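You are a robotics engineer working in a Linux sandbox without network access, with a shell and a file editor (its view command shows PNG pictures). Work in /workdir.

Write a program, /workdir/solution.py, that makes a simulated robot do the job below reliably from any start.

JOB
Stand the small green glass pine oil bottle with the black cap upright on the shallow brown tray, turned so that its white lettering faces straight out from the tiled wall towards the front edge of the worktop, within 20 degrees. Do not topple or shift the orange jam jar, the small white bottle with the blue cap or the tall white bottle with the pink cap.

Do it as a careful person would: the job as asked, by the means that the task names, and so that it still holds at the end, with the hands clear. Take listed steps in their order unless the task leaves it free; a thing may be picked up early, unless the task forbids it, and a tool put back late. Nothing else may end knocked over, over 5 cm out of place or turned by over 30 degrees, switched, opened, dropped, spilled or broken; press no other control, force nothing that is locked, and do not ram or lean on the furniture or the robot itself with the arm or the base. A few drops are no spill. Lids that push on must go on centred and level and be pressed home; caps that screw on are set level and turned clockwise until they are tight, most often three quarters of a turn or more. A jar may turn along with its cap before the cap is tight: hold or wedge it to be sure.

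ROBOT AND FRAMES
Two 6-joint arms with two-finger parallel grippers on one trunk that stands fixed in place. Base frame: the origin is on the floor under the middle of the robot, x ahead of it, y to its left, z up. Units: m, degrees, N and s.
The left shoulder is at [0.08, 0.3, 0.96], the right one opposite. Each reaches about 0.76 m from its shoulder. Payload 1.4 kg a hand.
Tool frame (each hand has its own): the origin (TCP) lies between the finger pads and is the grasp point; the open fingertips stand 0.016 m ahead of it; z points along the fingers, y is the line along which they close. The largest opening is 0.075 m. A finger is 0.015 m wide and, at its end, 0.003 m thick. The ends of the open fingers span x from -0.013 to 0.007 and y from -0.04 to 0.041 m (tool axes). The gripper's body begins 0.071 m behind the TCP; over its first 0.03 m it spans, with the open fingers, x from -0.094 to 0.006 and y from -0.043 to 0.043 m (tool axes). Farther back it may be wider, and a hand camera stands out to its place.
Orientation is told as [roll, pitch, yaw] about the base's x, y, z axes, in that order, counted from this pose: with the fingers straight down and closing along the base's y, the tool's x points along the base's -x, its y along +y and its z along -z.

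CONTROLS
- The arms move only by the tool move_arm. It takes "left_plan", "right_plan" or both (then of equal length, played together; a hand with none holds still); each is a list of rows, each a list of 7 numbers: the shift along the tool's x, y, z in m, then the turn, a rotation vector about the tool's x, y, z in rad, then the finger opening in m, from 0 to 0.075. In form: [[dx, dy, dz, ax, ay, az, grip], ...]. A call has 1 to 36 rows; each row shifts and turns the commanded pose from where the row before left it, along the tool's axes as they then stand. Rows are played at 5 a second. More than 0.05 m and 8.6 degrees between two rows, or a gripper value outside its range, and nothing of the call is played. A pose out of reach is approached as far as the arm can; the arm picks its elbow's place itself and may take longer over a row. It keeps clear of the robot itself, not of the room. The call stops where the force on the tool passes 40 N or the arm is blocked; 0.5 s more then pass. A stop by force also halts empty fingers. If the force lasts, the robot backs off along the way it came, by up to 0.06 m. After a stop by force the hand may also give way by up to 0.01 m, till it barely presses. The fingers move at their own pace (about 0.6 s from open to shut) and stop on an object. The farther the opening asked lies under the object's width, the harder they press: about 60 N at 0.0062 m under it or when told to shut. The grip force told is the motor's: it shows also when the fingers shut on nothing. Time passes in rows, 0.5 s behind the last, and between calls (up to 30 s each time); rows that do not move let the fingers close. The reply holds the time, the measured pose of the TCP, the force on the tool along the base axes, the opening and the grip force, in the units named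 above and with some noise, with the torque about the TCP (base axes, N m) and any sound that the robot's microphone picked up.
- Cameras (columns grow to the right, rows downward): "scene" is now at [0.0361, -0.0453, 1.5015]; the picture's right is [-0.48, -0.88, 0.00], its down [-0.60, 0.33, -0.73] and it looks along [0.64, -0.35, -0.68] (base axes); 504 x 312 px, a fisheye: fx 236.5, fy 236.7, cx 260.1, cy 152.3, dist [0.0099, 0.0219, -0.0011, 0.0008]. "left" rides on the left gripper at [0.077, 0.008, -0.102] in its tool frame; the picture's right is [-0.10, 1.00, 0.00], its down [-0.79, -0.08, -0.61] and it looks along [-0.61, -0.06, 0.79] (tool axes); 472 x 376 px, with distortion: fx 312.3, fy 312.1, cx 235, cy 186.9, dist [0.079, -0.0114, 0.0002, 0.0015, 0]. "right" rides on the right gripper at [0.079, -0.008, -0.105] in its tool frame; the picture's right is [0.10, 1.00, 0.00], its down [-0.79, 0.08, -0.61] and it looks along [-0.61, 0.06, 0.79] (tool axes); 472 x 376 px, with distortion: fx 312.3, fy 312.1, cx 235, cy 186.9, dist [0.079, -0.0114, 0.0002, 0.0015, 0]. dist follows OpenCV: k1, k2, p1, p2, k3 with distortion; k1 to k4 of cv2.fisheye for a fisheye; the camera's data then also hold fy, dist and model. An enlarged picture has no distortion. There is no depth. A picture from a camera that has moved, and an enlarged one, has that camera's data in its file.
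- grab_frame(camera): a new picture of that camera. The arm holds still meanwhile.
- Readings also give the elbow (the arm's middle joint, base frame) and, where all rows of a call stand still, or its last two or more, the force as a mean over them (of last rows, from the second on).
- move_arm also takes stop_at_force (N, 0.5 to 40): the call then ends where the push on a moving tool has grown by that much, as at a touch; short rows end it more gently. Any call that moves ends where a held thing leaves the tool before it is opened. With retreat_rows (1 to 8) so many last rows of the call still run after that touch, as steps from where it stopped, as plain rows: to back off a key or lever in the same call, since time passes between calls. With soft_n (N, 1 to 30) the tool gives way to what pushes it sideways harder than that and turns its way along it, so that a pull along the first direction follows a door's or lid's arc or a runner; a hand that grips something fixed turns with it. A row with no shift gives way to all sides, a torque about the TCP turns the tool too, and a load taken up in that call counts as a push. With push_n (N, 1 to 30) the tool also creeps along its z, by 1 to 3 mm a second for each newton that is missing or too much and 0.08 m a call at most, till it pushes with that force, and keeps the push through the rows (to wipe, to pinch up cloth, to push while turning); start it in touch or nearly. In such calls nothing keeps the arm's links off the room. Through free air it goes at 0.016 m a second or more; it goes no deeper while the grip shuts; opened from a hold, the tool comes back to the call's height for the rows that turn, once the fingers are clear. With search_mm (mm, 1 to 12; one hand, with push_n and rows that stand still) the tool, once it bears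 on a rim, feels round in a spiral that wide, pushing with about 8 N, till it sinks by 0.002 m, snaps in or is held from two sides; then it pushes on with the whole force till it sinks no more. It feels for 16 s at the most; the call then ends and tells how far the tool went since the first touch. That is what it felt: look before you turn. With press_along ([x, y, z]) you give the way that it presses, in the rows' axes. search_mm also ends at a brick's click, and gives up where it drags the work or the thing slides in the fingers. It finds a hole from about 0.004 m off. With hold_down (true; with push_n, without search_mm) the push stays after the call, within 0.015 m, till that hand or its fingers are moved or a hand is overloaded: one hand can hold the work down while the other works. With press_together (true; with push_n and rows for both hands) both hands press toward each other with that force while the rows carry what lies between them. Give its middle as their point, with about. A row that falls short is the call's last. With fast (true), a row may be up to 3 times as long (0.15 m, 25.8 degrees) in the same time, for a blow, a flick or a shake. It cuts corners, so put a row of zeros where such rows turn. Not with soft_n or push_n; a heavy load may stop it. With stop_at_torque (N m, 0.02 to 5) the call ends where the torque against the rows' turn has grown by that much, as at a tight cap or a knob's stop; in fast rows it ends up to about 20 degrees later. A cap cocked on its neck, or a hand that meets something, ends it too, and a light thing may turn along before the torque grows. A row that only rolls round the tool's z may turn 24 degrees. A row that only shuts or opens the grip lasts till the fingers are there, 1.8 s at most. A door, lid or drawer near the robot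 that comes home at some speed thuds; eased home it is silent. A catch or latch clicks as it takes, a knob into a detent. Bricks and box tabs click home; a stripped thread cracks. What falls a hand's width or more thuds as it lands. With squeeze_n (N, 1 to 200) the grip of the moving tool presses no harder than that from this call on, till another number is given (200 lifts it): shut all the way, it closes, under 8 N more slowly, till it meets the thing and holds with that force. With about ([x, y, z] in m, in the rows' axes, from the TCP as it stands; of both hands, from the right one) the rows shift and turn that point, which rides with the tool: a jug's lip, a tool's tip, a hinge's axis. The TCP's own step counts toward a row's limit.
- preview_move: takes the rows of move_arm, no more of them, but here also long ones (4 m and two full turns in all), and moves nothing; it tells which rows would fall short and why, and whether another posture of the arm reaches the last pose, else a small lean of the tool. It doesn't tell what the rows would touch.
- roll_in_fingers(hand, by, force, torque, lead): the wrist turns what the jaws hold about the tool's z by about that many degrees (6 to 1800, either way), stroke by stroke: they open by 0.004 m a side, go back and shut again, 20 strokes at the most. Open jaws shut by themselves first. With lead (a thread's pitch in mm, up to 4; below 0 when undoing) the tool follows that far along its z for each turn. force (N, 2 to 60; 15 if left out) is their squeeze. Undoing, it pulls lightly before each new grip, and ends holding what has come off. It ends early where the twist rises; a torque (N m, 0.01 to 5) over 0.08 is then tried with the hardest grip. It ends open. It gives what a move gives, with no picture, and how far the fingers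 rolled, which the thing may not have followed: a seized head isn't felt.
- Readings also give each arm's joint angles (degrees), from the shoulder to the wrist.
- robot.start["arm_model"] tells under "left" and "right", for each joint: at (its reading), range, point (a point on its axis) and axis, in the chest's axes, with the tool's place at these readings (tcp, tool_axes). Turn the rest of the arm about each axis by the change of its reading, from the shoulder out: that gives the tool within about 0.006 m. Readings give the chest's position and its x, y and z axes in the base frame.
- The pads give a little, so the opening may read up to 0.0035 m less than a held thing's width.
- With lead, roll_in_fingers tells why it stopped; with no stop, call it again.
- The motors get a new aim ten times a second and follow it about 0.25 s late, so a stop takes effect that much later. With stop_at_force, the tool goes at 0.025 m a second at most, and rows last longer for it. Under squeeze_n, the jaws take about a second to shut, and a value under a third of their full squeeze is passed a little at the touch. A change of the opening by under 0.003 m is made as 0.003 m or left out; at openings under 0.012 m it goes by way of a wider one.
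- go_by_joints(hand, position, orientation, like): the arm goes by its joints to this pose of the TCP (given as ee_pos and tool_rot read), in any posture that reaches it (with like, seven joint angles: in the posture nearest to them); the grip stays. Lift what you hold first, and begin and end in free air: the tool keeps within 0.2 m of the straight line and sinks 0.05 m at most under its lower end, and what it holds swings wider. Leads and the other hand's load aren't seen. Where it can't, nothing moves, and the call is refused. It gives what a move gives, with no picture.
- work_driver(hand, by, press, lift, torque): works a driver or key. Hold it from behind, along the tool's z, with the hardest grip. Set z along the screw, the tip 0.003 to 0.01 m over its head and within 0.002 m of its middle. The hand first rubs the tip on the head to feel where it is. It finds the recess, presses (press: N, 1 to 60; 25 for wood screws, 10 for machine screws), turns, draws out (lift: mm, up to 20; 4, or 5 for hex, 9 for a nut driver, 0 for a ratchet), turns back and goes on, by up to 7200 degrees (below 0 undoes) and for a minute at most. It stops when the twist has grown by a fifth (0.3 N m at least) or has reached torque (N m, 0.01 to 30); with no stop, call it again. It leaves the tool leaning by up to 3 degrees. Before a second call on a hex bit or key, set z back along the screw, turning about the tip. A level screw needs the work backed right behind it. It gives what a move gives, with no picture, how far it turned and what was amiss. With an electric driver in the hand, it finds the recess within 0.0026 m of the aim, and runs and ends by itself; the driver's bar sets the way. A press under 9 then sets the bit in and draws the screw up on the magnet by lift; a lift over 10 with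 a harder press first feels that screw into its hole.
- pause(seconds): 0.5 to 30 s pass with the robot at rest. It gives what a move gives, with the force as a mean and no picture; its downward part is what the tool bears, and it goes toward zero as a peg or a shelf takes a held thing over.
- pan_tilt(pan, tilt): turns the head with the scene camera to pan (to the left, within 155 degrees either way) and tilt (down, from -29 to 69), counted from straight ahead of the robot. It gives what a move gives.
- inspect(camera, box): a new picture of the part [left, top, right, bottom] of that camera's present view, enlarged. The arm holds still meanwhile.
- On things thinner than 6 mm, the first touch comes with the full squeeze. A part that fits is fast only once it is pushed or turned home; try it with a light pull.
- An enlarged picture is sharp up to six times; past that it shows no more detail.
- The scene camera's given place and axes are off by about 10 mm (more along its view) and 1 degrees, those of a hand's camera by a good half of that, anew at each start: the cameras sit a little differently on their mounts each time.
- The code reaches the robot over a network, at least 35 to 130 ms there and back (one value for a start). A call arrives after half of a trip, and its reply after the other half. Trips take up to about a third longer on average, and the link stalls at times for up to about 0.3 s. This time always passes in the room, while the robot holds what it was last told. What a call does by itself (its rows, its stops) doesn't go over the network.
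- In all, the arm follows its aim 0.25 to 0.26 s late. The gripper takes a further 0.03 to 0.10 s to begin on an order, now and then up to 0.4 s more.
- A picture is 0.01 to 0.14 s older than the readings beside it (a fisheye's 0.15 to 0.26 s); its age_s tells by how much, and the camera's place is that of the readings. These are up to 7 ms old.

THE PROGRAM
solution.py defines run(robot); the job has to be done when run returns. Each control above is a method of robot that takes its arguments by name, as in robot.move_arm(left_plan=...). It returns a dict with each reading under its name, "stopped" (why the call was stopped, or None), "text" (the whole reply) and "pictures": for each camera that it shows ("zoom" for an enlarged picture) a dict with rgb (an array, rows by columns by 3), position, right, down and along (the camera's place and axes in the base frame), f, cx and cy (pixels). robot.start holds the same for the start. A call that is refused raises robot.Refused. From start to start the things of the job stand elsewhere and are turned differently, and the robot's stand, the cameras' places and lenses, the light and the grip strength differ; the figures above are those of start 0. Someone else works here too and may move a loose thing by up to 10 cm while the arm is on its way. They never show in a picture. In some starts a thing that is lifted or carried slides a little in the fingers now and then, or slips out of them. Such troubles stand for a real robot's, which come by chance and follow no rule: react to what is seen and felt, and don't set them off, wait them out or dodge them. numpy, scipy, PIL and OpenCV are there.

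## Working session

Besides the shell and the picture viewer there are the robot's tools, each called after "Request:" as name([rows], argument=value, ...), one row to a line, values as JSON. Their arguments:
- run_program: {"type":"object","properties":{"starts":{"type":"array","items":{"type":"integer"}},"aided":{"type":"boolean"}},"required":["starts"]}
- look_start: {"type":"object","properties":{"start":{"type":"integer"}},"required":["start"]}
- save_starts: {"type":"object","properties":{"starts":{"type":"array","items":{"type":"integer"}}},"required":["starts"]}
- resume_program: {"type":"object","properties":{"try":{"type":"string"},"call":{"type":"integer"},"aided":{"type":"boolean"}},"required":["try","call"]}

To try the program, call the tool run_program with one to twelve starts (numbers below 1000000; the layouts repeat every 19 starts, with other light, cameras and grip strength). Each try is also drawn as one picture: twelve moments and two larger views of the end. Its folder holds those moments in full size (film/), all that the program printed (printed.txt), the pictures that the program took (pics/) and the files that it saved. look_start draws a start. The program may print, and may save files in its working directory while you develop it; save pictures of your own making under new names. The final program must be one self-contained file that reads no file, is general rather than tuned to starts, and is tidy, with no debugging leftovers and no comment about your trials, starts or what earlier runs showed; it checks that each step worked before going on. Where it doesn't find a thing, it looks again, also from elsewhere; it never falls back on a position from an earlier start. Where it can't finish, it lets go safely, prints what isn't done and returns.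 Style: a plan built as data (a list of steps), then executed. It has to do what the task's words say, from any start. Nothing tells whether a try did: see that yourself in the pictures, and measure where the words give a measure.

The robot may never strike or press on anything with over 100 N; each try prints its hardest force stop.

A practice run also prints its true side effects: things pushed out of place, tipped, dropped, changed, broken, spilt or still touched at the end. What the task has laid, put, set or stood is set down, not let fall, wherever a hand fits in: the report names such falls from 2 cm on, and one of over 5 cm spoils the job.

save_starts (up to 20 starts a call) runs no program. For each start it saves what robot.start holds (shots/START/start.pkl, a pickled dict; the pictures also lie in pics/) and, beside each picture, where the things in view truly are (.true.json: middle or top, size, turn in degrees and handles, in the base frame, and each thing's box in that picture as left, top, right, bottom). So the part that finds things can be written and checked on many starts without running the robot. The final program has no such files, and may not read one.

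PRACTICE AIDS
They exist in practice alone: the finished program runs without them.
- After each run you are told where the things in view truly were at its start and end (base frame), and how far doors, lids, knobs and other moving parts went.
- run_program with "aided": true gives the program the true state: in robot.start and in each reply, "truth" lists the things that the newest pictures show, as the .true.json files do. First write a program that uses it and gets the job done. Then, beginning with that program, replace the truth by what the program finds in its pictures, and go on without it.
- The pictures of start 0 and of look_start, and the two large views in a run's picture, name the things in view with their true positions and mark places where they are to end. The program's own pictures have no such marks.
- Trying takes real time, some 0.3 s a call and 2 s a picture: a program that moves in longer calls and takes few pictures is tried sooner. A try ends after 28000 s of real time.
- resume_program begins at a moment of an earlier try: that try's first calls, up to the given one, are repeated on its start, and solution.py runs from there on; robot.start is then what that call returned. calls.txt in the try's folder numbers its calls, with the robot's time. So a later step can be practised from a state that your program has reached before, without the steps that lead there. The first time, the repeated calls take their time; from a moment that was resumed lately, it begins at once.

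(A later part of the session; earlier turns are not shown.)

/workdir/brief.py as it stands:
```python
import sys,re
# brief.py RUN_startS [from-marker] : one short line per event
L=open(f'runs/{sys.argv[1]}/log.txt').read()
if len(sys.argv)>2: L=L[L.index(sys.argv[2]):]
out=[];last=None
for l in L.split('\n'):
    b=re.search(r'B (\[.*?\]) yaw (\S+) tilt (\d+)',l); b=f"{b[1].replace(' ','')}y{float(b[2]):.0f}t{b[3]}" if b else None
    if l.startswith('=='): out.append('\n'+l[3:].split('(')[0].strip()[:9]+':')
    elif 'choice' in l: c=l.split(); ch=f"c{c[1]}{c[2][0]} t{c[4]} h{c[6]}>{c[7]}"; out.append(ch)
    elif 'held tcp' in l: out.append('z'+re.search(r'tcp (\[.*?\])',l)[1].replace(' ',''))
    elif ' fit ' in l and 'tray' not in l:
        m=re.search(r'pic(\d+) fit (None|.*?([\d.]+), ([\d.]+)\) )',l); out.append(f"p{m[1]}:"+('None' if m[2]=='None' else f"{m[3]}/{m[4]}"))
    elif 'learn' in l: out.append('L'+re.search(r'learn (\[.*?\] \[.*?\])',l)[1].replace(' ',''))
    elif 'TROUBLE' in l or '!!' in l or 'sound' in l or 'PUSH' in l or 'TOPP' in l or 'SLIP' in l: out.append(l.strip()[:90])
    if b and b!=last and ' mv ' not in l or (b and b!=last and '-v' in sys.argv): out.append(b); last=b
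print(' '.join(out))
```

Request:
run_program(starts=[110,111,112,113,114,115,116,117,118,119,120,121])

```text
start 110: the program ran to its end; ended at 116 s after 77 calls; force stops 0; side effects: none; picture: runs/030_start110/film.png
truly, at the start (base frame, m): pine oil bottle middle [0.68, 0.15, 0.959], turned -40.0 degrees; finds tray middle [0.52, -0.04, 0.921], turned -90.0 degrees; ink remover bottle middle [0.54, -0.1, 0.968], turned -90.0 degrees; preserve jar middle [0.631, -0.056, 0.966], turned 110.0 degrees; silk wash bottle middle [0.584, -0.243, 1.005], turned -151.0 degrees; scouring sponge middle [0.628, 0.249, 0.987]; sponge middle [0.625, 0.24, 0.928]; dish cloth middle [0.641, 0.249, 0.953], its own corners [[0.64, 0.297, 0.946], [0.634, 0.291, 0.947], [0.569, 0.276, 0.941], [0.585, 0.281, 0.95]], 38% lying open; lid middle [0.68, 0.15, 0.997], turned -40.0 degrees
truly, at the end (base frame, m): pine oil bottle middle [0.53, -0.018, 0.963], turned -90.0 degrees; finds tray middle [0.52, -0.04, 0.921], turned -90.0 degrees; ink remover bottle middle [0.54, -0.1, 0.968], turned -90.0 degrees; preserve jar middle [0.631, -0.056, 0.966], turned 110.0 degrees; silk wash bottle middle [0.584, -0.243, 1.005], turned -151.0 degrees; scouring sponge middle [0.628, 0.249, 0.987]; sponge middle [0.625, 0.24, 0.928]; dish cloth middle [0.641, 0.249, 0.953], its own corners [[0.64, 0.297, 0.946], [0.634, 0.291, 0.947], [0.569, 0.276, 0.941], [0.585, 0.281, 0.95]], 38% lying open; lid middle [0.53, -0.018, 1.001], turned -90.0 degrees; second filling valve middle [0.408, -0.672, 1.368], turned to -0.0 degrees (shut 0.0, open 90.0)
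truly, parts that move: tap spout turns from -37 (shut) to 20 (open) degrees: -37 at the start, -37 to -37 on the way, -37 at the end; cold tap turns from 0 (shut) to 90 (open) degrees: 0 at the start, 0 to 0 on the way, 0 at the end; hot tap turns from 0 (shut) to 90 (open) degrees: -0 at the start, -0 to -0 on the way, -0 at the end; second filling valve turns from 0 (shut) to 90 (open) degrees: -0 at the start, -0 to -0 on the way, -0 at the end
Done: the bottle stands on the tray with its lettering facing out from the wall.

start 111: the program ran to its end; ended at 114 s after 77 calls; force stops 0; side effects: none; picture: runs/030_start111/film.png
truly, at the start (base frame, m): pine oil bottle middle [0.68, 0.15, 0.959], turned -40.0 degrees; finds tray middle [0.52, -0.04, 0.921], turned -90.0 degrees; ink remover bottle middle [0.54, -0.1, 0.968], turned -90.0 degrees; preserve jar middle [0.694, -0.058, 0.966], turned -81.0 degrees; silk wash bottle middle [0.58, -0.246, 1.005], turned 111.0 degrees; scouring sponge middle [0.628, 0.249, 0.987]; sponge middle [0.625, 0.24, 0.928]
truly, at the end (base frame, m): pine oil bottle middle [0.531, -0.021, 0.963], turned -90.0 degrees; finds tray middle [0.52, -0.04, 0.921], turned -90.0 degrees; ink remover bottle middle [0.54, -0.1, 0.968], turned -90.0 degrees; preserve jar middle [0.694, -0.058, 0.966], turned -81.0 degrees; silk wash bottle middle [0.58, -0.246, 1.005], turned 111.0 degrees; room light switch middle [0.245, -0.79, 1.174], turned to 10.0 degrees (shut -10.0, open 10.0); second filling valve middle [0.408, -0.672, 1.368], turned to -0.0 degrees (shut 0.0, open 90.0); scouring sponge middle [0.628, 0.249, 0.987]; sponge middle [0.625, 0.24, 0.928]
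truly, parts that move: tap spout turns from -37 (shut) to 20 (open) degrees: -37 at the start, -37 to -37 on the way, -37 at the end; cold tap turns from 0 (shut) to 90 (open) degrees: 0 at the start, 0 to 0 on the way, 0 at the end; hot tap turns from 0 (shut) to 90 (open) degrees: -0 at the start, -0 to -0 on the way, -0 at the end; room light switch turns from -10 (shut) to 10 (open) degrees: 10 at the start, 10 to 10 on the way, 10 at the end; second filling valve turns from 0 (shut) to 90 (open) degrees: -0 at the start, -0 to -0 on the way, -0 at the end
Done: the bottle stands on the tray with its lettering facing out from the wall.

start 112: the program ran to its end; ended at 116 s after 75 calls; force stops 0; side effects: none; picture: runs/030_start112/film.png
truly, at the start (base frame, m): pine oil bottle middle [0.68, 0.15, 0.959], turned -40.0 degrees; finds tray middle [0.52, -0.04, 0.921], turned -90.0 degrees; ink remover bottle middle [0.54, -0.1, 0.968], turned -90.0 degrees; preserve jar middle [0.674, 0.016, 0.966], turned 155.0 degrees; silk wash bottle middle [0.582, -0.333, 1.005], turned 6.0 degrees; scouring sponge middle [0.628, 0.249, 0.987]; sponge middle [0.625, 0.24, 0.928]; dish cloth middle [0.641, 0.249, 0.953], its own corners [[0.64, 0.297, 0.946], [0.634, 0.291, 0.947], [0.569, 0.276, 0.941], [0.585, 0.281, 0.95]], 38% lying open; room light switch middle [0.245, -0.79, 1.174], turned to 10.0 degrees (shut -10.0, open 10.0); lid middle [0.68, 0.15, 0.997], turned -40.0 degrees; second filling valve middle [0.408, -0.672, 1.368], turned to -0.0 degrees (shut 0.0, open 90.0)
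truly, at the end (base frame, m): pine oil bottle middle [0.526, -0.018, 0.963], turned -90.0 degrees; finds tray middle [0.52, -0.04, 0.921], turned -90.0 degrees; ink remover bottle middle [0.54, -0.1, 0.968], turned -90.0 degrees; preserve jar middle [0.674, 0.016, 0.966], turned 155.0 degrees; silk wash bottle middle [0.582, -0.333, 1.005], turned 6.0 degrees; scouring sponge middle [0.628, 0.249, 0.987]; sponge middle [0.625, 0.24, 0.928]; dish cloth middle [0.641, 0.249, 0.953], its own corners [[0.64, 0.297, 0.946], [0.634, 0.291, 0.947], [0.569, 0.276, 0.941], [0.585, 0.281, 0.95]], 38% lying open; lid middle [0.526, -0.018, 1.001], turned -90.0 degrees; second filling valve middle [0.408, -0.672, 1.368], turned to -0.0 degrees (shut 0.0, open 90.0)
truly, parts that move: room light switch turns from -10 (shut) to 10 (open) degrees: 10 at the start, 10 to 10 on the way, 10 at the end; second filling valve turns from 0 (shut) to 90 (open) degrees: -0 at the start, -0 to -0 on the way, -0 at the end; tap spout turns from -37 (shut) to 20 (open) degrees: -37 at the start, -37 to -37 on the way, -37 at the end; cold tap turns from 0 (shut) to 90 (open) degrees: 0 at the start, 0 to 0 on the way, 0 at the end; hot tap turns from 0 (shut) to 90 (open) degrees: -0 at the start, -0 to -0 on the way, -0 at the end
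Done: the bottle stands on the tray with its lettering facing out from the wall.

start 113: the program ran to its end; ended at 118 s after 76 calls; force stops 0; side effects: none; picture: runs/030_start113/film.png
truly, at the start (base frame, m): pine oil bottle middle [0.68, 0.15, 0.959], turned -40.0 degrees; finds tray middle [0.52, -0.04, 0.921], turned -90.0 degrees; ink remover bottle middle [0.54, -0.1, 0.968], turned -90.0 degrees; preserve jar middle [0.692, 0.06, 0.966], turned -93.0 degrees; silk wash bottle middle [0.575, -0.257, 1.005], turned -127.0 degrees; scouring sponge middle [0.628, 0.249, 0.987]; sponge middle [0.625, 0.24, 0.928]; dish cloth middle [0.641, 0.249, 0.953], its own corners [[0.64, 0.297, 0.946], [0.634, 0.291, 0.947], [0.569, 0.276, 0.941], [0.585, 0.281, 0.95]], 38% lying open
truly, at the end (base frame, m): pine oil bottle middle [0.527, -0.028, 0.963], turned -92.0 degrees; finds tray middle [0.52, -0.04, 0.921], turned -90.0 degrees; ink remover bottle middle [0.54, -0.1, 0.968], turned -90.0 degrees; preserve jar middle [0.692, 0.06, 0.966], turned -93.0 degrees; silk wash bottle middle [0.575, -0.257, 1.005], turned -127.0 degrees; scouring sponge middle [0.628, 0.249, 0.988]; sponge middle [0.625, 0.24, 0.928]; dish cloth middle [0.641, 0.249, 0.953], its own corners [[0.64, 0.297, 0.946], [0.634, 0.291, 0.947], [0.569, 0.276, 0.941], [0.585, 0.281, 0.95]], 38% lying open; room light switch middle [0.245, -0.79, 1.174], turned to 10.0 degrees (shut -10.0, open 10.0); lid middle [0.527, -0.028, 1.001], turned -92.0 degrees; second filling valve middle [0.408, -0.672, 1.368], turned to -0.0 degrees (shut 0.0, open 90.0)
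truly, parts that move: tap spout turns from -37 (shut) to 20 (open) degrees: -37 at the start, -37 to -37 on the way, -37 at the end; cold tap turns from 0 (shut) to 90 (open) degrees: 0 at the start, 0 to 0 on the way, 0 at the end; hot tap turns from 0 (shut) to 90 (open) degrees: -0 at the start, -0 to -0 on the way, -0 at the end; second filling valve turns from 0 (shut) to 90 (open) degrees: -0 at the start, -0 to -0 on the way, -0 at the end; room light switch turns from -10 (shut) to 10 (open) degrees: 10 at the start, 10 to 10 on the way, 10 at the end
Done: the bottle stands on the tray with its lettering facing out from the wall.

start 114: the program ran to its end; ended at 113 s after 77 calls; force stops 0; side effects: none; picture: runs/030_start114/film.png
truly, at the start (base frame, m): pine oil bottle middle [0.68, 0.15, 0.959], turned -40.0 degrees; finds tray middle [0.52, -0.04, 0.921], turned -90.0 degrees; ink remover bottle middle [0.54, -0.1, 0.968], turned -90.0 degrees; preserve jar middle [0.69, -0.08, 0.966], turned 12.0 degrees; silk wash bottle middle [0.551, -0.32, 1.005], turned 79.0 degrees; scouring sponge middle [0.628, 0.249, 0.987]; sponge middle [0.625, 0.24, 0.928]; dish cloth middle [0.641, 0.249, 0.953], its own corners [[0.64, 0.297, 0.946], [0.634, 0.291, 0.947], [0.569, 0.276, 0.941], [0.585, 0.281, 0.95]], 38% lying open; room light switch middle [0.245, -0.79, 1.174], turned to 10.0 degrees (shut -10.0, open 10.0); lid middle [0.68, 0.15, 0.997], turned -40.0 degrees; second filling valve middle [0.408, -0.672, 1.368], turned to -0.0 degrees (shut 0.0, open 90.0)
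truly, at the end (base frame, m): pine oil bottle middle [0.529, -0.021, 0.963], turned -91.0 degrees; finds tray middle [0.52, -0.04, 0.921], turned -90.0 degrees; ink remover bottle middle [0.54, -0.1, 0.968], turned -90.0 degrees; preserve jar middle [0.69, -0.08, 0.966], turned 12.0 degrees; silk wash bottle middle [0.551, -0.32, 1.005], turned 79.0 degrees; scouring sponge middle [0.628, 0.249, 0.987]; sponge middle [0.625, 0.24, 0.928]; dish cloth middle [0.641, 0.249, 0.953], its own corners [[0.64, 0.297, 0.946], [0.634, 0.291, 0.947], [0.569, 0.276, 0.941], [0.585, 0.281, 0.95]], 38% lying open; lid middle [0.529, -0.021, 1.001], turned -91.0 degrees; second filling valve middle [0.408, -0.672, 1.368], turned to -0.0 degrees (shut 0.0, open 90.0)
truly, parts that move: room light switch turns from -10 (shut) to 10 (open) degrees: 10 at the start, 10 to 10 on the way, 10 at the end; second filling valve turns from 0 (shut) to 90 (open) degrees: -0 at the start, -0 to -0 on the way, -0 at the end; tap spout turns from -37 (shut) to 20 (open) degrees: -37 at the start, -37 to -37 on the way, -37 at the end; cold tap turns from 0 (shut) to 90 (open) degrees: 0 at the start, 0 to 0 on the way, 0 at the end; hot tap turns from 0 (shut) to 90 (open) degrees: -0 at the start, -0 to -0 on the way, -0 at the end
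Done: the bottle stands on the tray with its lettering facing out from the wall.

start 115: the program ran to its end; ended at 114 s after 77 calls; force stops 0; side effects: none; picture: runs/030_start115/film.png
truly, at the start (base frame, m): pine oil bottle middle [0.68, 0.15, 0.959], turned -40.0 degrees; finds tray middle [0.52, -0.04, 0.921], turned -90.0 degrees; ink remover bottle middle [0.54, -0.1, 0.968], turned -90.0 degrees; preserve jar middle [0.672, -0.003, 0.966], turned -45.0 degrees; silk wash bottle middle [0.577, -0.256, 1.005], turned 31.0 degrees; scouring sponge middle [0.628, 0.249, 0.987]; sponge middle [0.625, 0.24, 0.928]; dish cloth middle [0.641, 0.249, 0.953], its own corners [[0.64, 0.297, 0.946], [0.634, 0.291, 0.947], [0.569, 0.276, 0.941], [0.585, 0.281, 0.95]], 38% lying open; room light switch middle [0.245, -0.79, 1.174], turned to 10.0 degrees (shut -10.0, open 10.0); lid middle [0.68, 0.15, 0.997], turned -40.0 degrees; second filling valve middle [0.408, -0.672, 1.368], turned to -0.0 degrees (shut 0.0, open 90.0)
truly, at the end (base frame, m): pine oil bottle middle [0.521, -0.019, 0.963], turned -91.0 degrees; finds tray middle [0.52, -0.04, 0.921], turned -90.0 degrees; ink remover bottle middle [0.54, -0.1, 0.968], turned -90.0 degrees; preserve jar middle [0.672, -0.003, 0.966], turned -45.0 degrees; silk wash bottle middle [0.577, -0.256, 1.005], turned 31.0 degrees; scouring sponge middle [0.628, 0.249, 0.987]; sponge middle [0.625, 0.24, 0.928]; dish cloth middle [0.641, 0.249, 0.953], its own corners [[0.64, 0.297, 0.946], [0.634, 0.291, 0.947], [0.569, 0.276, 0.941], [0.585, 0.281, 0.95]], 38% lying open; lid middle [0.521, -0.019, 1.001], turned -91.0 degrees; second filling valve middle [0.408, -0.672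, 1.368], turned to -0.0 degrees (shut 0.0, open 90.0)
truly, parts that move: room light switch turns from -10 (shut) to 10 (open) degrees: 10 at the start, 10 to 10 on the way, 10 at the end; second filling valve turns from 0 (shut) to 90 (open) degrees: -0 at the start, -0 to -0 on the way, -0 at the end; tap spout turns from -37 (shut) to 20 (open) degrees: -37 at the start, -37 to -37 on the way, -37 at the end; cold tap turns from 0 (shut) to 90 (open) degrees: 0 at the start, 0 to 0 on the way, 0 at the end; hot tap turns from 0 (shut) to 90 (open) degrees: -0 at the start, -0 to -0 on the way, -0 at the end
Done: the bottle stands on the tray with its lettering facing out from the wall.

start 116: the program ran to its end; ended at 111 s after 76 calls; force stops 0; side effects: none; picture: runs/030_start116/film.png
truly, at the start (base frame, m): pine oil bottle middle [0.68, 0.15, 0.959], turned -40.0 degrees; finds tray middle [0.52, -0.04, 0.921], turned -90.0 degrees; ink remover bottle middle [0.54, -0.1, 0.968], turned -90.0 degrees; preserve jar middle [0.684, -0.023, 0.966], turned -1.0 degrees; silk wash bottle middle [0.583, -0.219, 1.005], turned -102.0 degrees; scouring sponge middle [0.628, 0.249, 0.987]; sponge middle [0.625, 0.24, 0.928]; dish cloth middle [0.641, 0.249, 0.953], its own corners [[0.64, 0.297, 0.946], [0.634, 0.291, 0.947], [0.569, 0.276, 0.941], [0.585, 0.281, 0.95]], 38% lying open; lid middle [0.68, 0.15, 0.997], turned -40.0 degrees; second filling valve middle [0.408, -0.672, 1.368], turned to -0.0 degrees (shut 0.0, open 90.0)
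truly, at the end (base frame, m): pine oil bottle middle [0.516, -0.019, 0.963], turned -92.0 degrees; finds tray middle [0.52, -0.04, 0.921], turned -90.0 degrees; ink remover bottle middle [0.54, -0.1, 0.968], turned -90.0 degrees; preserve jar middle [0.684, -0.023, 0.966], turned -1.0 degrees; silk wash bottle middle [0.583, -0.219, 1.005], turned -102.0 degrees; scouring sponge middle [0.628, 0.249, 0.987]; sponge middle [0.625, 0.24, 0.928]; dish cloth middle [0.641, 0.249, 0.953], its own corners [[0.64, 0.297, 0.946], [0.634, 0.291, 0.947], [0.569, 0.276, 0.941], [0.585, 0.281, 0.95]], 38% lying open; room light switch middle [0.245, -0.79, 1.174], turned to 10.0 degrees (shut -10.0, open 10.0); lid middle [0.516, -0.019, 1.001], turned -92.0 degrees; second filling valve middle [0.408, -0.672, 1.368], turned to -0.0 degrees (shut 0.0, open 90.0)
truly, parts that move: second filling valve turns from 0 (shut) to 90 (open) degrees: -0 at the start, -0 to -0 on the way, -0 at the end; tap spout turns from -37 (shut) to 20 (open) degrees: -37 at the start, -37 to -37 on the way, -37 at the end; cold tap turns from 0 (shut) to 90 (open) degrees: 0 at the start, 0 to 0 on the way, 0 at the end; hot tap turns from 0 (shut) to 90 (open) degrees: -0 at the start, -0 to -0 on the way, -0 at the end; room light switch turns from -10 (shut) to 10 (open) degrees: 10 at the start, 10 to 10 on the way, 10 at the end
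Done: the bottle stands on the tray with its lettering facing out from the wall.

start 117: the program ran to its end; ended at 120 s after 76 calls; force stops 0; side effects: none; picture: runs/030_start117/film.png
truly, at the start (base frame, m): pine oil bottle middle [0.68, 0.15, 0.959], turned -40.0 degrees; finds tray middle [0.52, -0.04, 0.921], turned -90.0 degrees; ink remover bottle middle [0.54, -0.1, 0.968], turned -90.0 degrees; preserve jar middle [0.682, -0.048, 0.966], turned 117.0 degrees; silk wash bottle middle [0.571, -0.24, 1.005], turned 38.0 degrees; scouring sponge middle [0.628, 0.249, 0.987]; sponge middle [0.625, 0.24, 0.928]; dish cloth middle [0.641, 0.249, 0.953], its own corners [[0.64, 0.297, 0.946], [0.634, 0.291, 0.947], [0.569, 0.276, 0.941], [0.585, 0.281, 0.95]], 38% lying open; room light switch middle [0.245, -0.79, 1.174], turned to 10.0 degrees (shut -10.0, open 10.0); lid middle [0.68, 0.15, 0.997], turned -40.0 degrees; second filling valve middle [0.408, -0.672, 1.368], turned to -0.0 degrees (shut 0.0, open 90.0)
truly, at the end (base frame, m): pine oil bottle middle [0.526, -0.02, 0.963], turned -90.0 degrees; finds tray middle [0.52, -0.04, 0.921], turned -90.0 degrees; ink remover bottle middle [0.54, -0.1, 0.968], turned -90.0 degrees; preserve jar middle [0.682, -0.048, 0.966], turned 117.0 degrees; silk wash bottle middle [0.571, -0.24, 1.005], turned 38.0 degrees; scouring sponge middle [0.628, 0.249, 0.987]; sponge middle [0.625, 0.24, 0.928]; dish cloth middle [0.641, 0.249, 0.953], its own corners [[0.64, 0.297, 0.946], [0.634, 0.291, 0.947], [0.569, 0.276, 0.941], [0.585, 0.281, 0.95]], 38% lying open; lid middle [0.526, -0.02, 1.001], turned -90.0 degrees; second filling valve middle [0.408, -0.672, 1.368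], turned to -0.0 degrees (shut 0.0, open 90.0)
truly, parts that move: room light switch turns from -10 (shut) to 10 (open) degrees: 10 at the start, 10 to 10 on the way, 10 at the end; second filling valve turns from 0 (shut) to 90 (open) degrees: -0 at the start, -0 to -0 on the way, -0 at the end; tap spout turns from -37 (shut) to 20 (open) degrees: -37 at the start, -37 to -37 on the way, -37 at the end; cold tap turns from 0 (shut) to 90 (open) degrees: 0 at the start, 0 to 0 on the way, 0 at the end; hot tap turns from 0 (shut) to 90 (open) degrees: -0 at the start, -0 to -0 on the way, -0 at the end
Done: the bottle stands on the tray with its lettering facing out from the wall.

start 118: the program ran to its end; ended at 110 s after 76 calls; force stops 0; side effects: none; picture: runs/030_start118/film.png
truly, at the start (base frame, m): pine oil bottle middle [0.68, 0.15, 0.959], turned -40.0 degrees; finds tray middle [0.52, -0.04, 0.921], turned -90.0 degrees; ink remover bottle middle [0.54, -0.1, 0.968], turned -90.0 degrees; preserve jar middle [0.636, -0.069, 0.966], turned 139.0 degrees; silk wash bottle middle [0.561, -0.288, 1.005], turned 146.0 degrees; scouring sponge middle [0.628, 0.249, 0.987]; sponge middle [0.625, 0.24, 0.928]; dish cloth middle [0.641, 0.249, 0.953], its own corners [[0.64, 0.297, 0.946], [0.634, 0.291, 0.947], [0.569, 0.276, 0.941], [0.585, 0.281, 0.95]], 38% lying open; lid middle [0.68, 0.15, 0.997], turned -40.0 degrees
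truly, at the end (base frame, m): pine oil bottle middle [0.522, -0.017, 0.963], turned -90.0 degrees; finds tray middle [0.52, -0.04, 0.921], turned -90.0 degrees; ink remover bottle middle [0.54, -0.1, 0.968], turned -90.0 degrees; preserve jar middle [0.636, -0.069, 0.966], turned 139.0 degrees; silk wash bottle middle [0.561, -0.288, 1.005], turned 146.0 degrees; scouring sponge middle [0.628, 0.249, 0.987]; sponge middle [0.625, 0.24, 0.928]; dish cloth middle [0.641, 0.249, 0.953], its own corners [[0.64, 0.297, 0.946], [0.634, 0.291, 0.947], [0.569, 0.276, 0.941], [0.585, 0.281, 0.95]], 38% lying open; lid middle [0.522, -0.017, 1.001], turned -90.0 degrees; second filling valve middle [0.408, -0.672, 1.368], turned to -0.0 degrees (shut 0.0, open 90.0)
truly, parts that move: tap spout turns from -37 (shut) to 20 (open) degrees: -37 at the start, -37 to -37 on the way, -37 at the end; cold tap turns from 0 (shut) to 90 (open) degrees: 0 at the start, 0 to 0 on the way, 0 at the end; hot tap turns from 0 (shut) to 90 (open) degrees: -0 at the start, -0 to -0 on the way, -0 at the end; second filling valve turns from 0 (shut) to 90 (open) degrees: -0 at the start, -0 to -0 on the way, -0 at the end
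Done: the bottle stands on the tray with its lettering facing out from the wall.

start 119: the program ran to its end; ended at 117 s after 76 calls; force stops 0; side effects: none; picture: runs/030_start119/film.png
truly, at the start (base frame, m): pine oil bottle middle [0.68, 0.15, 0.959], turned -40.0 degrees; finds tray middle [0.52, -0.04, 0.921], turned -90.0 degrees; ink remover bottle middle [0.54, -0.1, 0.968], turned -90.0 degrees; preserve jar middle [0.683, -0.144, 0.966], turned 75.0 degrees; silk wash bottle middle [0.566, -0.321, 1.005], turned -158.0 degrees; scouring sponge middle [0.628, 0.249, 0.987]; sponge middle [0.625, 0.24, 0.928]; dish cloth middle [0.641, 0.249, 0.953], its own corners [[0.64, 0.297, 0.946], [0.634, 0.291, 0.947], [0.569, 0.276, 0.941], [0.585, 0.281, 0.95]], 38% lying open; lid middle [0.68, 0.15, 0.997], turned -40.0 degrees
truly, at the end (base frame, m): pine oil bottle middle [0.523, -0.02, 0.963], turned -94.0 degrees; finds tray middle [0.52, -0.04, 0.921], turned -90.0 degrees; ink remover bottle middle [0.54, -0.1, 0.968], turned -90.0 degrees; preserve jar middle [0.683, -0.144, 0.966], turned 75.0 degrees; silk wash bottle middle [0.566, -0.321, 1.005], turned -158.0 degrees; scouring sponge middle [0.628, 0.249, 0.987]; sponge middle [0.625, 0.24, 0.928]; dish cloth middle [0.641, 0.249, 0.953], its own corners [[0.64, 0.297, 0.946], [0.634, 0.291, 0.947], [0.569, 0.276, 0.941], [0.585, 0.281, 0.95]], 38% lying open; room light switch middle [0.245, -0.79, 1.174], turned to 10.0 degrees (shut -10.0, open 10.0); lid middle [0.523, -0.02, 1.001], turned -94.0 degrees; second filling valve middle [0.408, -0.672, 1.368], turned to -0.0 degrees (shut 0.0, open 90.0)
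truly, parts that move: tap spout turns from -37 (shut) to 20 (open) degrees: -37 at the start, -37 to -37 on the way, -37 at the end; cold tap turns from 0 (shut) to 90 (open) degrees: 0 at the start, 0 to 0 on the way, 0 at the end; hot tap turns from 0 (shut) to 90 (open) degrees: -0 at the start, -0 to -0 on the way, -0 at the end; second filling valve turns from 0 (shut) to 90 (open) degrees: -0 at the start, -0 to -0 on the way, -0 at the end; room light switch turns from -10 (shut) to 10 (open) degrees: 10 at the start, 10 to 10 on the way, 10 at the end
Done: the bottle stands on the tray with its lettering facing out from the wall.

start 120: the program ran to its end; ended at 626 s after 381 calls; force stops 0; side effects: ink remover bottle tipped; ink remover bottle was pushed out of place; finds tray was pushed out of place; picture: runs/030_start120/film.png
truly, at the start (base frame, m): pine oil bottle middle [0.68, 0.15, 0.959], turned -40.0 degrees; finds tray middle [0.52, -0.04, 0.921], turned -90.0 degrees; ink remover bottle middle [0.54, -0.1, 0.968], turned -90.0 degrees; preserve jar middle [0.708, -0.127, 0.966], turned -159.0 degrees; silk wash bottle middle [0.581, -0.239, 1.005], turned 126.0 degrees; scouring sponge middle [0.628, 0.249, 0.987]; sponge middle [0.625, 0.24, 0.928]; room light switch middle [0.245, -0.79, 1.174], turned to 10.0 degrees (shut -10.0, open 10.0); dish cloth middle [0.641, 0.249, 0.953], its own corners [[0.64, 0.297, 0.946], [0.634, 0.291, 0.947], [0.569, 0.276, 0.941], [0.585, 0.281, 0.95]], 38% lying open; lid middle [0.68, 0.15, 0.997], turned -40.0 degrees; second filling valve middle [0.408, -0.672, 1.368], turned to -0.0 degrees (shut 0.0, open 90.0)
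truly, at the end (base frame, m): pine oil bottle middle [0.456, 0.027, 0.963], turned -80.0 degrees; finds tray middle [0.451, 0.028, 0.921], turned -92.0 degrees; ink remover bottle middle [0.552, -0.112, 0.927], turned -121.0 degrees; preserve jar middle [0.708, -0.127, 0.966], turned -159.0 degrees; silk wash bottle middle [0.581, -0.239, 1.005], turned 126.0 degrees; lid middle [0.456, 0.027, 1.001], turned -80.0 degrees; scouring sponge middle [0.628, 0.249, 0.987]; sponge middle [0.625, 0.24, 0.928]; dish cloth middle [0.641, 0.249, 0.953], its own corners [[0.64, 0.297, 0.946], [0.634, 0.291, 0.947], [0.569, 0.276, 0.941], [0.585, 0.281, 0.95]], 38% lying open; second filling valve middle [0.408, -0.672, 1.368], turned to -0.0 degrees (shut 0.0, open 90.0)
truly, parts that move: room light switch turns from -10 (shut) to 10 (open) degrees: 10 at the start, 10 to 10 on the way, 10 at the end; second filling valve turns from 0 (shut) to 90 (open) degrees: -0 at the start, -0 to -0 on the way, -0 at the end; tap spout turns from -37 (shut) to 20 (open) degrees: -37 at the start, -37 to -37 on the way, -37 at the end; cold tap turns from 0 (shut) to 90 (open) degrees: 0 at the start, 0 to 0 on the way, 0 at the end; hot tap turns from 0 (shut) to 90 (open) degrees: -0 at the start, -0 to -0 on the way, -0 at the end
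Could not carry the bottle over the tray and turn it: the left arm was stopped: stopped in row 5 (left hand): the held thing left the tool; the commanded pose is now the measured one.
Could not see that nothing has moved: the tray has moved.
Could not bring the fingers round the bottle: the left hand stays 0.014 m from where it is sent.
Could not see that nothing has moved: the tray has moved.
Could not see that the tray is still there: the tray has moved.
Done: the bottle stands on the tray with its lettering facing out from the wall.

start 121: the program ran to its end; ended at 117 s after 77 calls; force stops 0; side effects: none; picture: runs/030_start121/film.png
truly, at the start (base frame, m): pine oil bottle middle [0.68, 0.15, 0.959], turned -40.0 degrees; finds tray middle [0.52, -0.04, 0.921], turned -90.0 degrees; ink remover bottle middle [0.54, -0.1, 0.968], turned -90.0 degrees; preserve jar middle [0.659, -0.131, 0.966], turned -97.0 degrees; silk wash bottle middle [0.582, -0.288, 1.005], turned -60.0 degrees; scouring sponge middle [0.628, 0.249, 0.987]; sponge middle [0.625, 0.24, 0.928]; room light switch middle [0.245, -0.79, 1.174], turned to 10.0 degrees (shut -10.0, open 10.0); dish cloth middle [0.641, 0.249, 0.953], its own corners [[0.64, 0.297, 0.946], [0.634, 0.291, 0.947], [0.569, 0.276, 0.941], [0.585, 0.281, 0.95]], 38% lying open; lid middle [0.68, 0.15, 0.997], turned -40.0 degrees; second filling valve middle [0.408, -0.672, 1.368], turned to -0.0 degrees (shut 0.0, open 90.0)
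truly, at the end (base frame, m): pine oil bottle middle [0.529, -0.021, 0.963], turned -89.0 degrees; finds tray middle [0.52, -0.04, 0.921], turned -90.0 degrees; ink remover bottle middle [0.54, -0.1, 0.968], turned -90.0 degrees; preserve jar middle [0.659, -0.131, 0.966], turned -97.0 degrees; silk wash bottle middle [0.582, -0.288, 1.005], turned -60.0 degrees; scouring sponge middle [0.628, 0.249, 0.987]; sponge middle [0.625, 0.24, 0.928]; dish cloth middle [0.641, 0.249, 0.953], its own corners [[0.64, 0.297, 0.946], [0.634, 0.291, 0.947], [0.569, 0.276, 0.941], [0.585, 0.281, 0.95]], 38% lying open; lid middle [0.529, -0.021, 1.001], turned -89.0 degrees; second filling valve middle [0.408, -0.672, 1.368], turned to -0.0 degrees (shut 0.0, open 90.0)
truly, parts that move: room light switch turns from -10 (shut) to 10 (open) degrees: 10 at the start, 10 to 10 on the way, 10 at the end; second filling valve turns from 0 (shut) to 90 (open) degrees: -0 at the start, -0 to -0 on the way, -0 at the end; tap spout turns from -37 (shut) to 20 (open) degrees: -37 at the start, -37 to -37 on the way, -37 at the end; cold tap turns from 0 (shut) to 90 (open) degrees: 0 at the start, 0 to 0 on the way, 0 at the end; hot tap turns from 0 (shut) to 90 (open) degrees: -0 at the start, -0 to -0 on the way, -0 at the end
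Done: the bottle stands on the tray with its lettering facing out from the wall.
```

```bash
cd /workdir && python brief.py 030_start120 | cut -c1-330; grep -n "tray \[" runs/030_start120/log.txt | cut -c1-300
```

```text
survey: p2:0.59/0.86 p2:0.51/0.0 
choose a : c9.8l t61.0 h6.1>-45.0 
check the: 
sight the: L[15,-20,5][-0.5,-0.7,-1.2] 
choose th: c9.8l t61.0 h6.1>-45.0 
hover bef: p5:0.7/0.79 L[-23,2,10][1.4,2.2,-0.0] 
close in: c9.8l t61.0 h6.1>-45.0 p6:0.65/0.74 L[-10,-1,1][0.7,2.3,-0.0] 
line up: c9.8l t61.0 h6.1>-45.0 p7:0.66/0.61 L[-5,1,0][0.6,0.7,-0.0] 
bring the: c9.8l t61.0 h6.1>-45.0 p8:0.65/0.61 L[-3,1,0][0.3,0.4,-0.0] 
grip: p9:0.59/0.64 z[-1,1,48] 
lift: p10:0.59/0.68 z[-1,1,48] 
see that : 
carry the: p13:0.57/0.68 z[-2,1,48] p14:0.58/0.76 z[-1,1,48] p15:0.57/0.75 z[-1,1,48] !! stopped in row 5 (left hand): the held thing left the tool; the commanded pose is now t TROUBLE the left arm was stopped: stopped in row 5 (left hand): the held thing left the to 
recover: 
survey: p18:None p18:0.71/0.0 
choose a : c39.9l t45.0 h-16.0>40.0 
check the: 
sight the: L[9,-21,11][-0.5,-0.8,-0.9] 
choose th: c39.9l t45.0 h-16.0>40.0 
hover bef: p20:0.57/0.0 L[-19,6,8][0.5,1.7,1.4] 
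close in: c40.8l t45.0 h-16.0>40.0 p21:0.49/0.0 L[-13,1,2][0.6,2.1,0.8] 
line up: c41.5l t45.0 h-16.0>40.0 p22:0.46/0.0 L[-7,0,0][0.4,1.5,-1.8] 
bring the: c41.3l t45.0 h-16.0>40.0 p23:0.68/0.0 L[-3,3,1][-0.6,-2.0,2.0] 
grip: p24:0.54/0.0 z[-1,0,40] 
lift: p25:0.57/0.0 z[-1,2,37] 
see that : TROUBLE the tray has moved 
recover: 
survey: p30:None p30:0.69/0.0 p31:None p31:0.68/0.0 p32:None p32:None p33:None p33:None 
choose a : c41.8l t45.0 h-18.1>-90.0 
check the: 
sight the: L[1,-11,15][0.6,-1.4,-0.6] 
choose th: c41.8l t45.0 h-18.1>-90.0 
hover bef: p39:0.57/0.0 L[-9,1,1][0.5,1.6,1.7] 
close in: c41.8l t45.0 h-18.1>-90.0 p40:0.51/0.0 L[-8,-1,-2][0.9,2.8,1.3] 
line up: c41.8l t45.0 h-18.1>-90.0 p41:0.48/0.0 L[-5,-2,-2][0.7,2.2,-1.6] 
bring the: c41.8l t45.0 h-18.1>-90.0 p42:0.7/0.0 L[-1,3,5][-1.5,-4.5,2.3] TROUBLE the left hand stays 0.014 m from where it is sent 
recover: 
survey: p45:None p45:0.69/0.0 p46:None p46:0.69/0.0 p47:None p47:None p48:None p48:None 
choose a : c41.8l t45.0 h-18.0>-90.0 
check the: 
sight the: L[6,-15,10][0.5,-2.8,-0.4] 
choose th: c41.8l t45.0 h-18.0>-90.0 
hover bef: p54:0.6/0.0 L[-13,1,4][0.7,2.1,1.3] 
close in: c41.8l t45.0 h-18.0>-90.0 p55:0.51/0.0 L[-9,3,-1][1.2,3.8,1.4] 
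line up: c41.8l t45.0 h-18.0>-90.0 p56:0.49/0.0 L[-6,0,0][0.7,2.1,-1.3] 
bring the: c41.8l t45.0 h-18.0>-90.0 p57:0.66/0.0 L[-2,2,3][-0.7,-2.1,0.1] 
grip: p58:0.54/0.0 z[2,2,42] 
lift: p59:0.58/0.0 z[2,2,42] 
see that : TROUBLE the tray has moved 
recover: 
survey: p64:None p64:0.68/0.0 p65:None p65:None p66:None p66:None 
choose a : c18.5l t45.0 h-19.1>-90.0 
check the: 
sight the: L[1,-2,24][1.9,-9.7,4.6] 
choose th: c22.7l t45.0 h-19.1>50.0 
hover bef: p68:0.57/0.0 L[-1,-15,-17][1.2,3.6,-0.7] 
close in: c23.0l t45.0 h-19.1>-80.0 p69:0.5/0.0 L[-6,-3,-1][1.4,4.1,0.2] 
line up: c23.0l t45.0 h-19.1>-80.0 p70:0.49/0.0 L[-3,0,0][2.2,6.4,-0.1] 
bring the: c23.0l t45.0 h-19.1>-80.0 p71:0.68/0.0 L[-1,3,4][-0.5,-1.4,2.2] p72:0.68/0.0 L[0,3,3][-0.7,-2.2,0.3] 
grip: p73:0.48/0.0 z[0,1,43] 
lift: p74:0.45/0.0 z[-3,0,43] 
see that : 
carry the: p77:0.46/0.0 z[-3,1,43] p78:0.46/0.0 z[-3,0,43] p79:0.48/0.0 z[-3,0,43] p80:0.48/0.0 z[-3,0,42] p81:0.51/0.0 z[0,0,42] p82:0.5/0.0 z[0,0,41] p83:0.49/0.0 z[0,0,43] p84:0.47/0.0 z[0,0,43] p85:0.45/0.0 z[-1,0,39] p86:0.45/0.0 z[0,0,43] p87:0.46/0.0 z[-1,0,37] p88:0.46/0.0 z[-1,0,36] p89:0.48/0.0 z[-1,0,37] p90:0.48/0.0 
see that : TROUBLE the tray has moved 
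recover: 
survey: p105:0.59/0.0 p105:0.47/0.0 p106:0.6/0.0 p106:0.48/0.0 p107:None p107:None p108:None p108:None 
choose a : c0.1l t50.0 h24.7>-85.0 
check the: 
sight the: L[6,-16,11][0.3,-2.8,-0.6] 
choose th: c0.1l t50.0 h24.7>-85.0 
hover bef: p110:0.71/0.64 L[-10,-3,3][-0.4,2.6,-0.0] 
close in: c0.1l t50.0 h39.7>-70.0 p111:0.72/0.68 L[-6,-6,0][-2.2,3.4,-0.0] 
line up: c0.1l t50.0 h34.7>-75.0 p112:0.72/0.53 L[-3,-4,0][-1.6,3.0,-0.0] 
bring the: c0.1l t50.0 h49.7>-60.0 p113:0.64/0.63 L[-1,-3,0][-3.0,2.9,-0.0] 
grip: p114:0.52/0.74 z[0,-1,39] 
lift: p115:0.53/0.76 z[0,0,39] 
see that : 
carry the: p118:0.56/0.75 z[0,-1,39] p119:0.54/0.76 z[0,-1,39] p120:0.53/0.75 z[-1,2,38] p121:0.55/0.77 z[0,0,39] p122:0.58/0.78 z[0,-1,39] p123:0.59/0.8 z[0,-1,39] p124:0.58/0.8 z[0,-1,39] p125:0.56/0.78 z[0,0,39] p126:0.55/0.77 z[0,0,39] p127:0.55/0.8 z[0,0,39] p128:0.58/0.8 z[0,0,39] p129:0.57/0.78 z[-1,2,39] p130:0.58/0.77 z
see that : 
lower: p136:0.5/0.7 z[0,0,39] 
set the b: 
let go: 
withdraw: 
survey: p139:0.61/0.87 p139:None
5:   tray [518, -57, 916] 90.0 facing 180.0 {'jam ': [715, -147], 'blue': [537, -116], 'pink': [582, -254], 'pile': [627, 234]} bottle [675, 131, 916] ['the bottle is not on the tray', 'the bottle is not facing out from the wall']
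90:   tray [517, -60, 916] 90.2 facing 180.0 {'jam ': [713, -146], 'blue': [537, -117], 'pink': [582, -254], 'pile': [626, 235]} bottle [581, 38, 935] ['the bottle is not upright', 'the bottle is not on the tray', 'the bottle is not facing out from the wall']
162:   tray [481, -20, 915] 73.3 facing 180.5 {'jam ': [714, -147], 'pink': [584, -255], 'pile': [627, 235]} bottle [567, 70, 934] ['the bottle is not upright', 'the bottle is not on the tray', 'the bottle is not facing out from the wall']
218:   tray [479, -19, 915] 74.3 facing 180.5 {'jam ': [715, -147], 'blue': [532, -135], 'pink': [585, -256], 'pile': [627, 235]} bottle [567, 70, 934] ['the bottle is not upright', 'the bottle is not on the tray', 'the bottle is not facing out from the wall']
290:   tray [476, 14, 914] 71.9 facing 180.5 {'jam ': [717, -146], 'blue': [529, -134], 'pink': [584, -256], 'pile': [629, 235]} bottle [562, 93, 933] ['the bottle is not upright', 'the bottle is not on the tray', 'the bottle is not facing out from the wall']
442:   tray [450, 12, 915] 87.7 facing 180.0 {'jam ': [716, -147], 'blue': [529, -133], 'pink': [585, -255], 'pile': [629, 235]} bottle [502, 169, 915] ['the bottle is not on the tray', 'the bottle is not facing out from the wall']
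561:   tray [450, 12, 915] 87.6 facing 180.5 {'jam ': [716, -147], 'blue': [529, -133], 'pink': [585, -255], 'pile': [629, 235]} bottle [454, 11, 919] []
```

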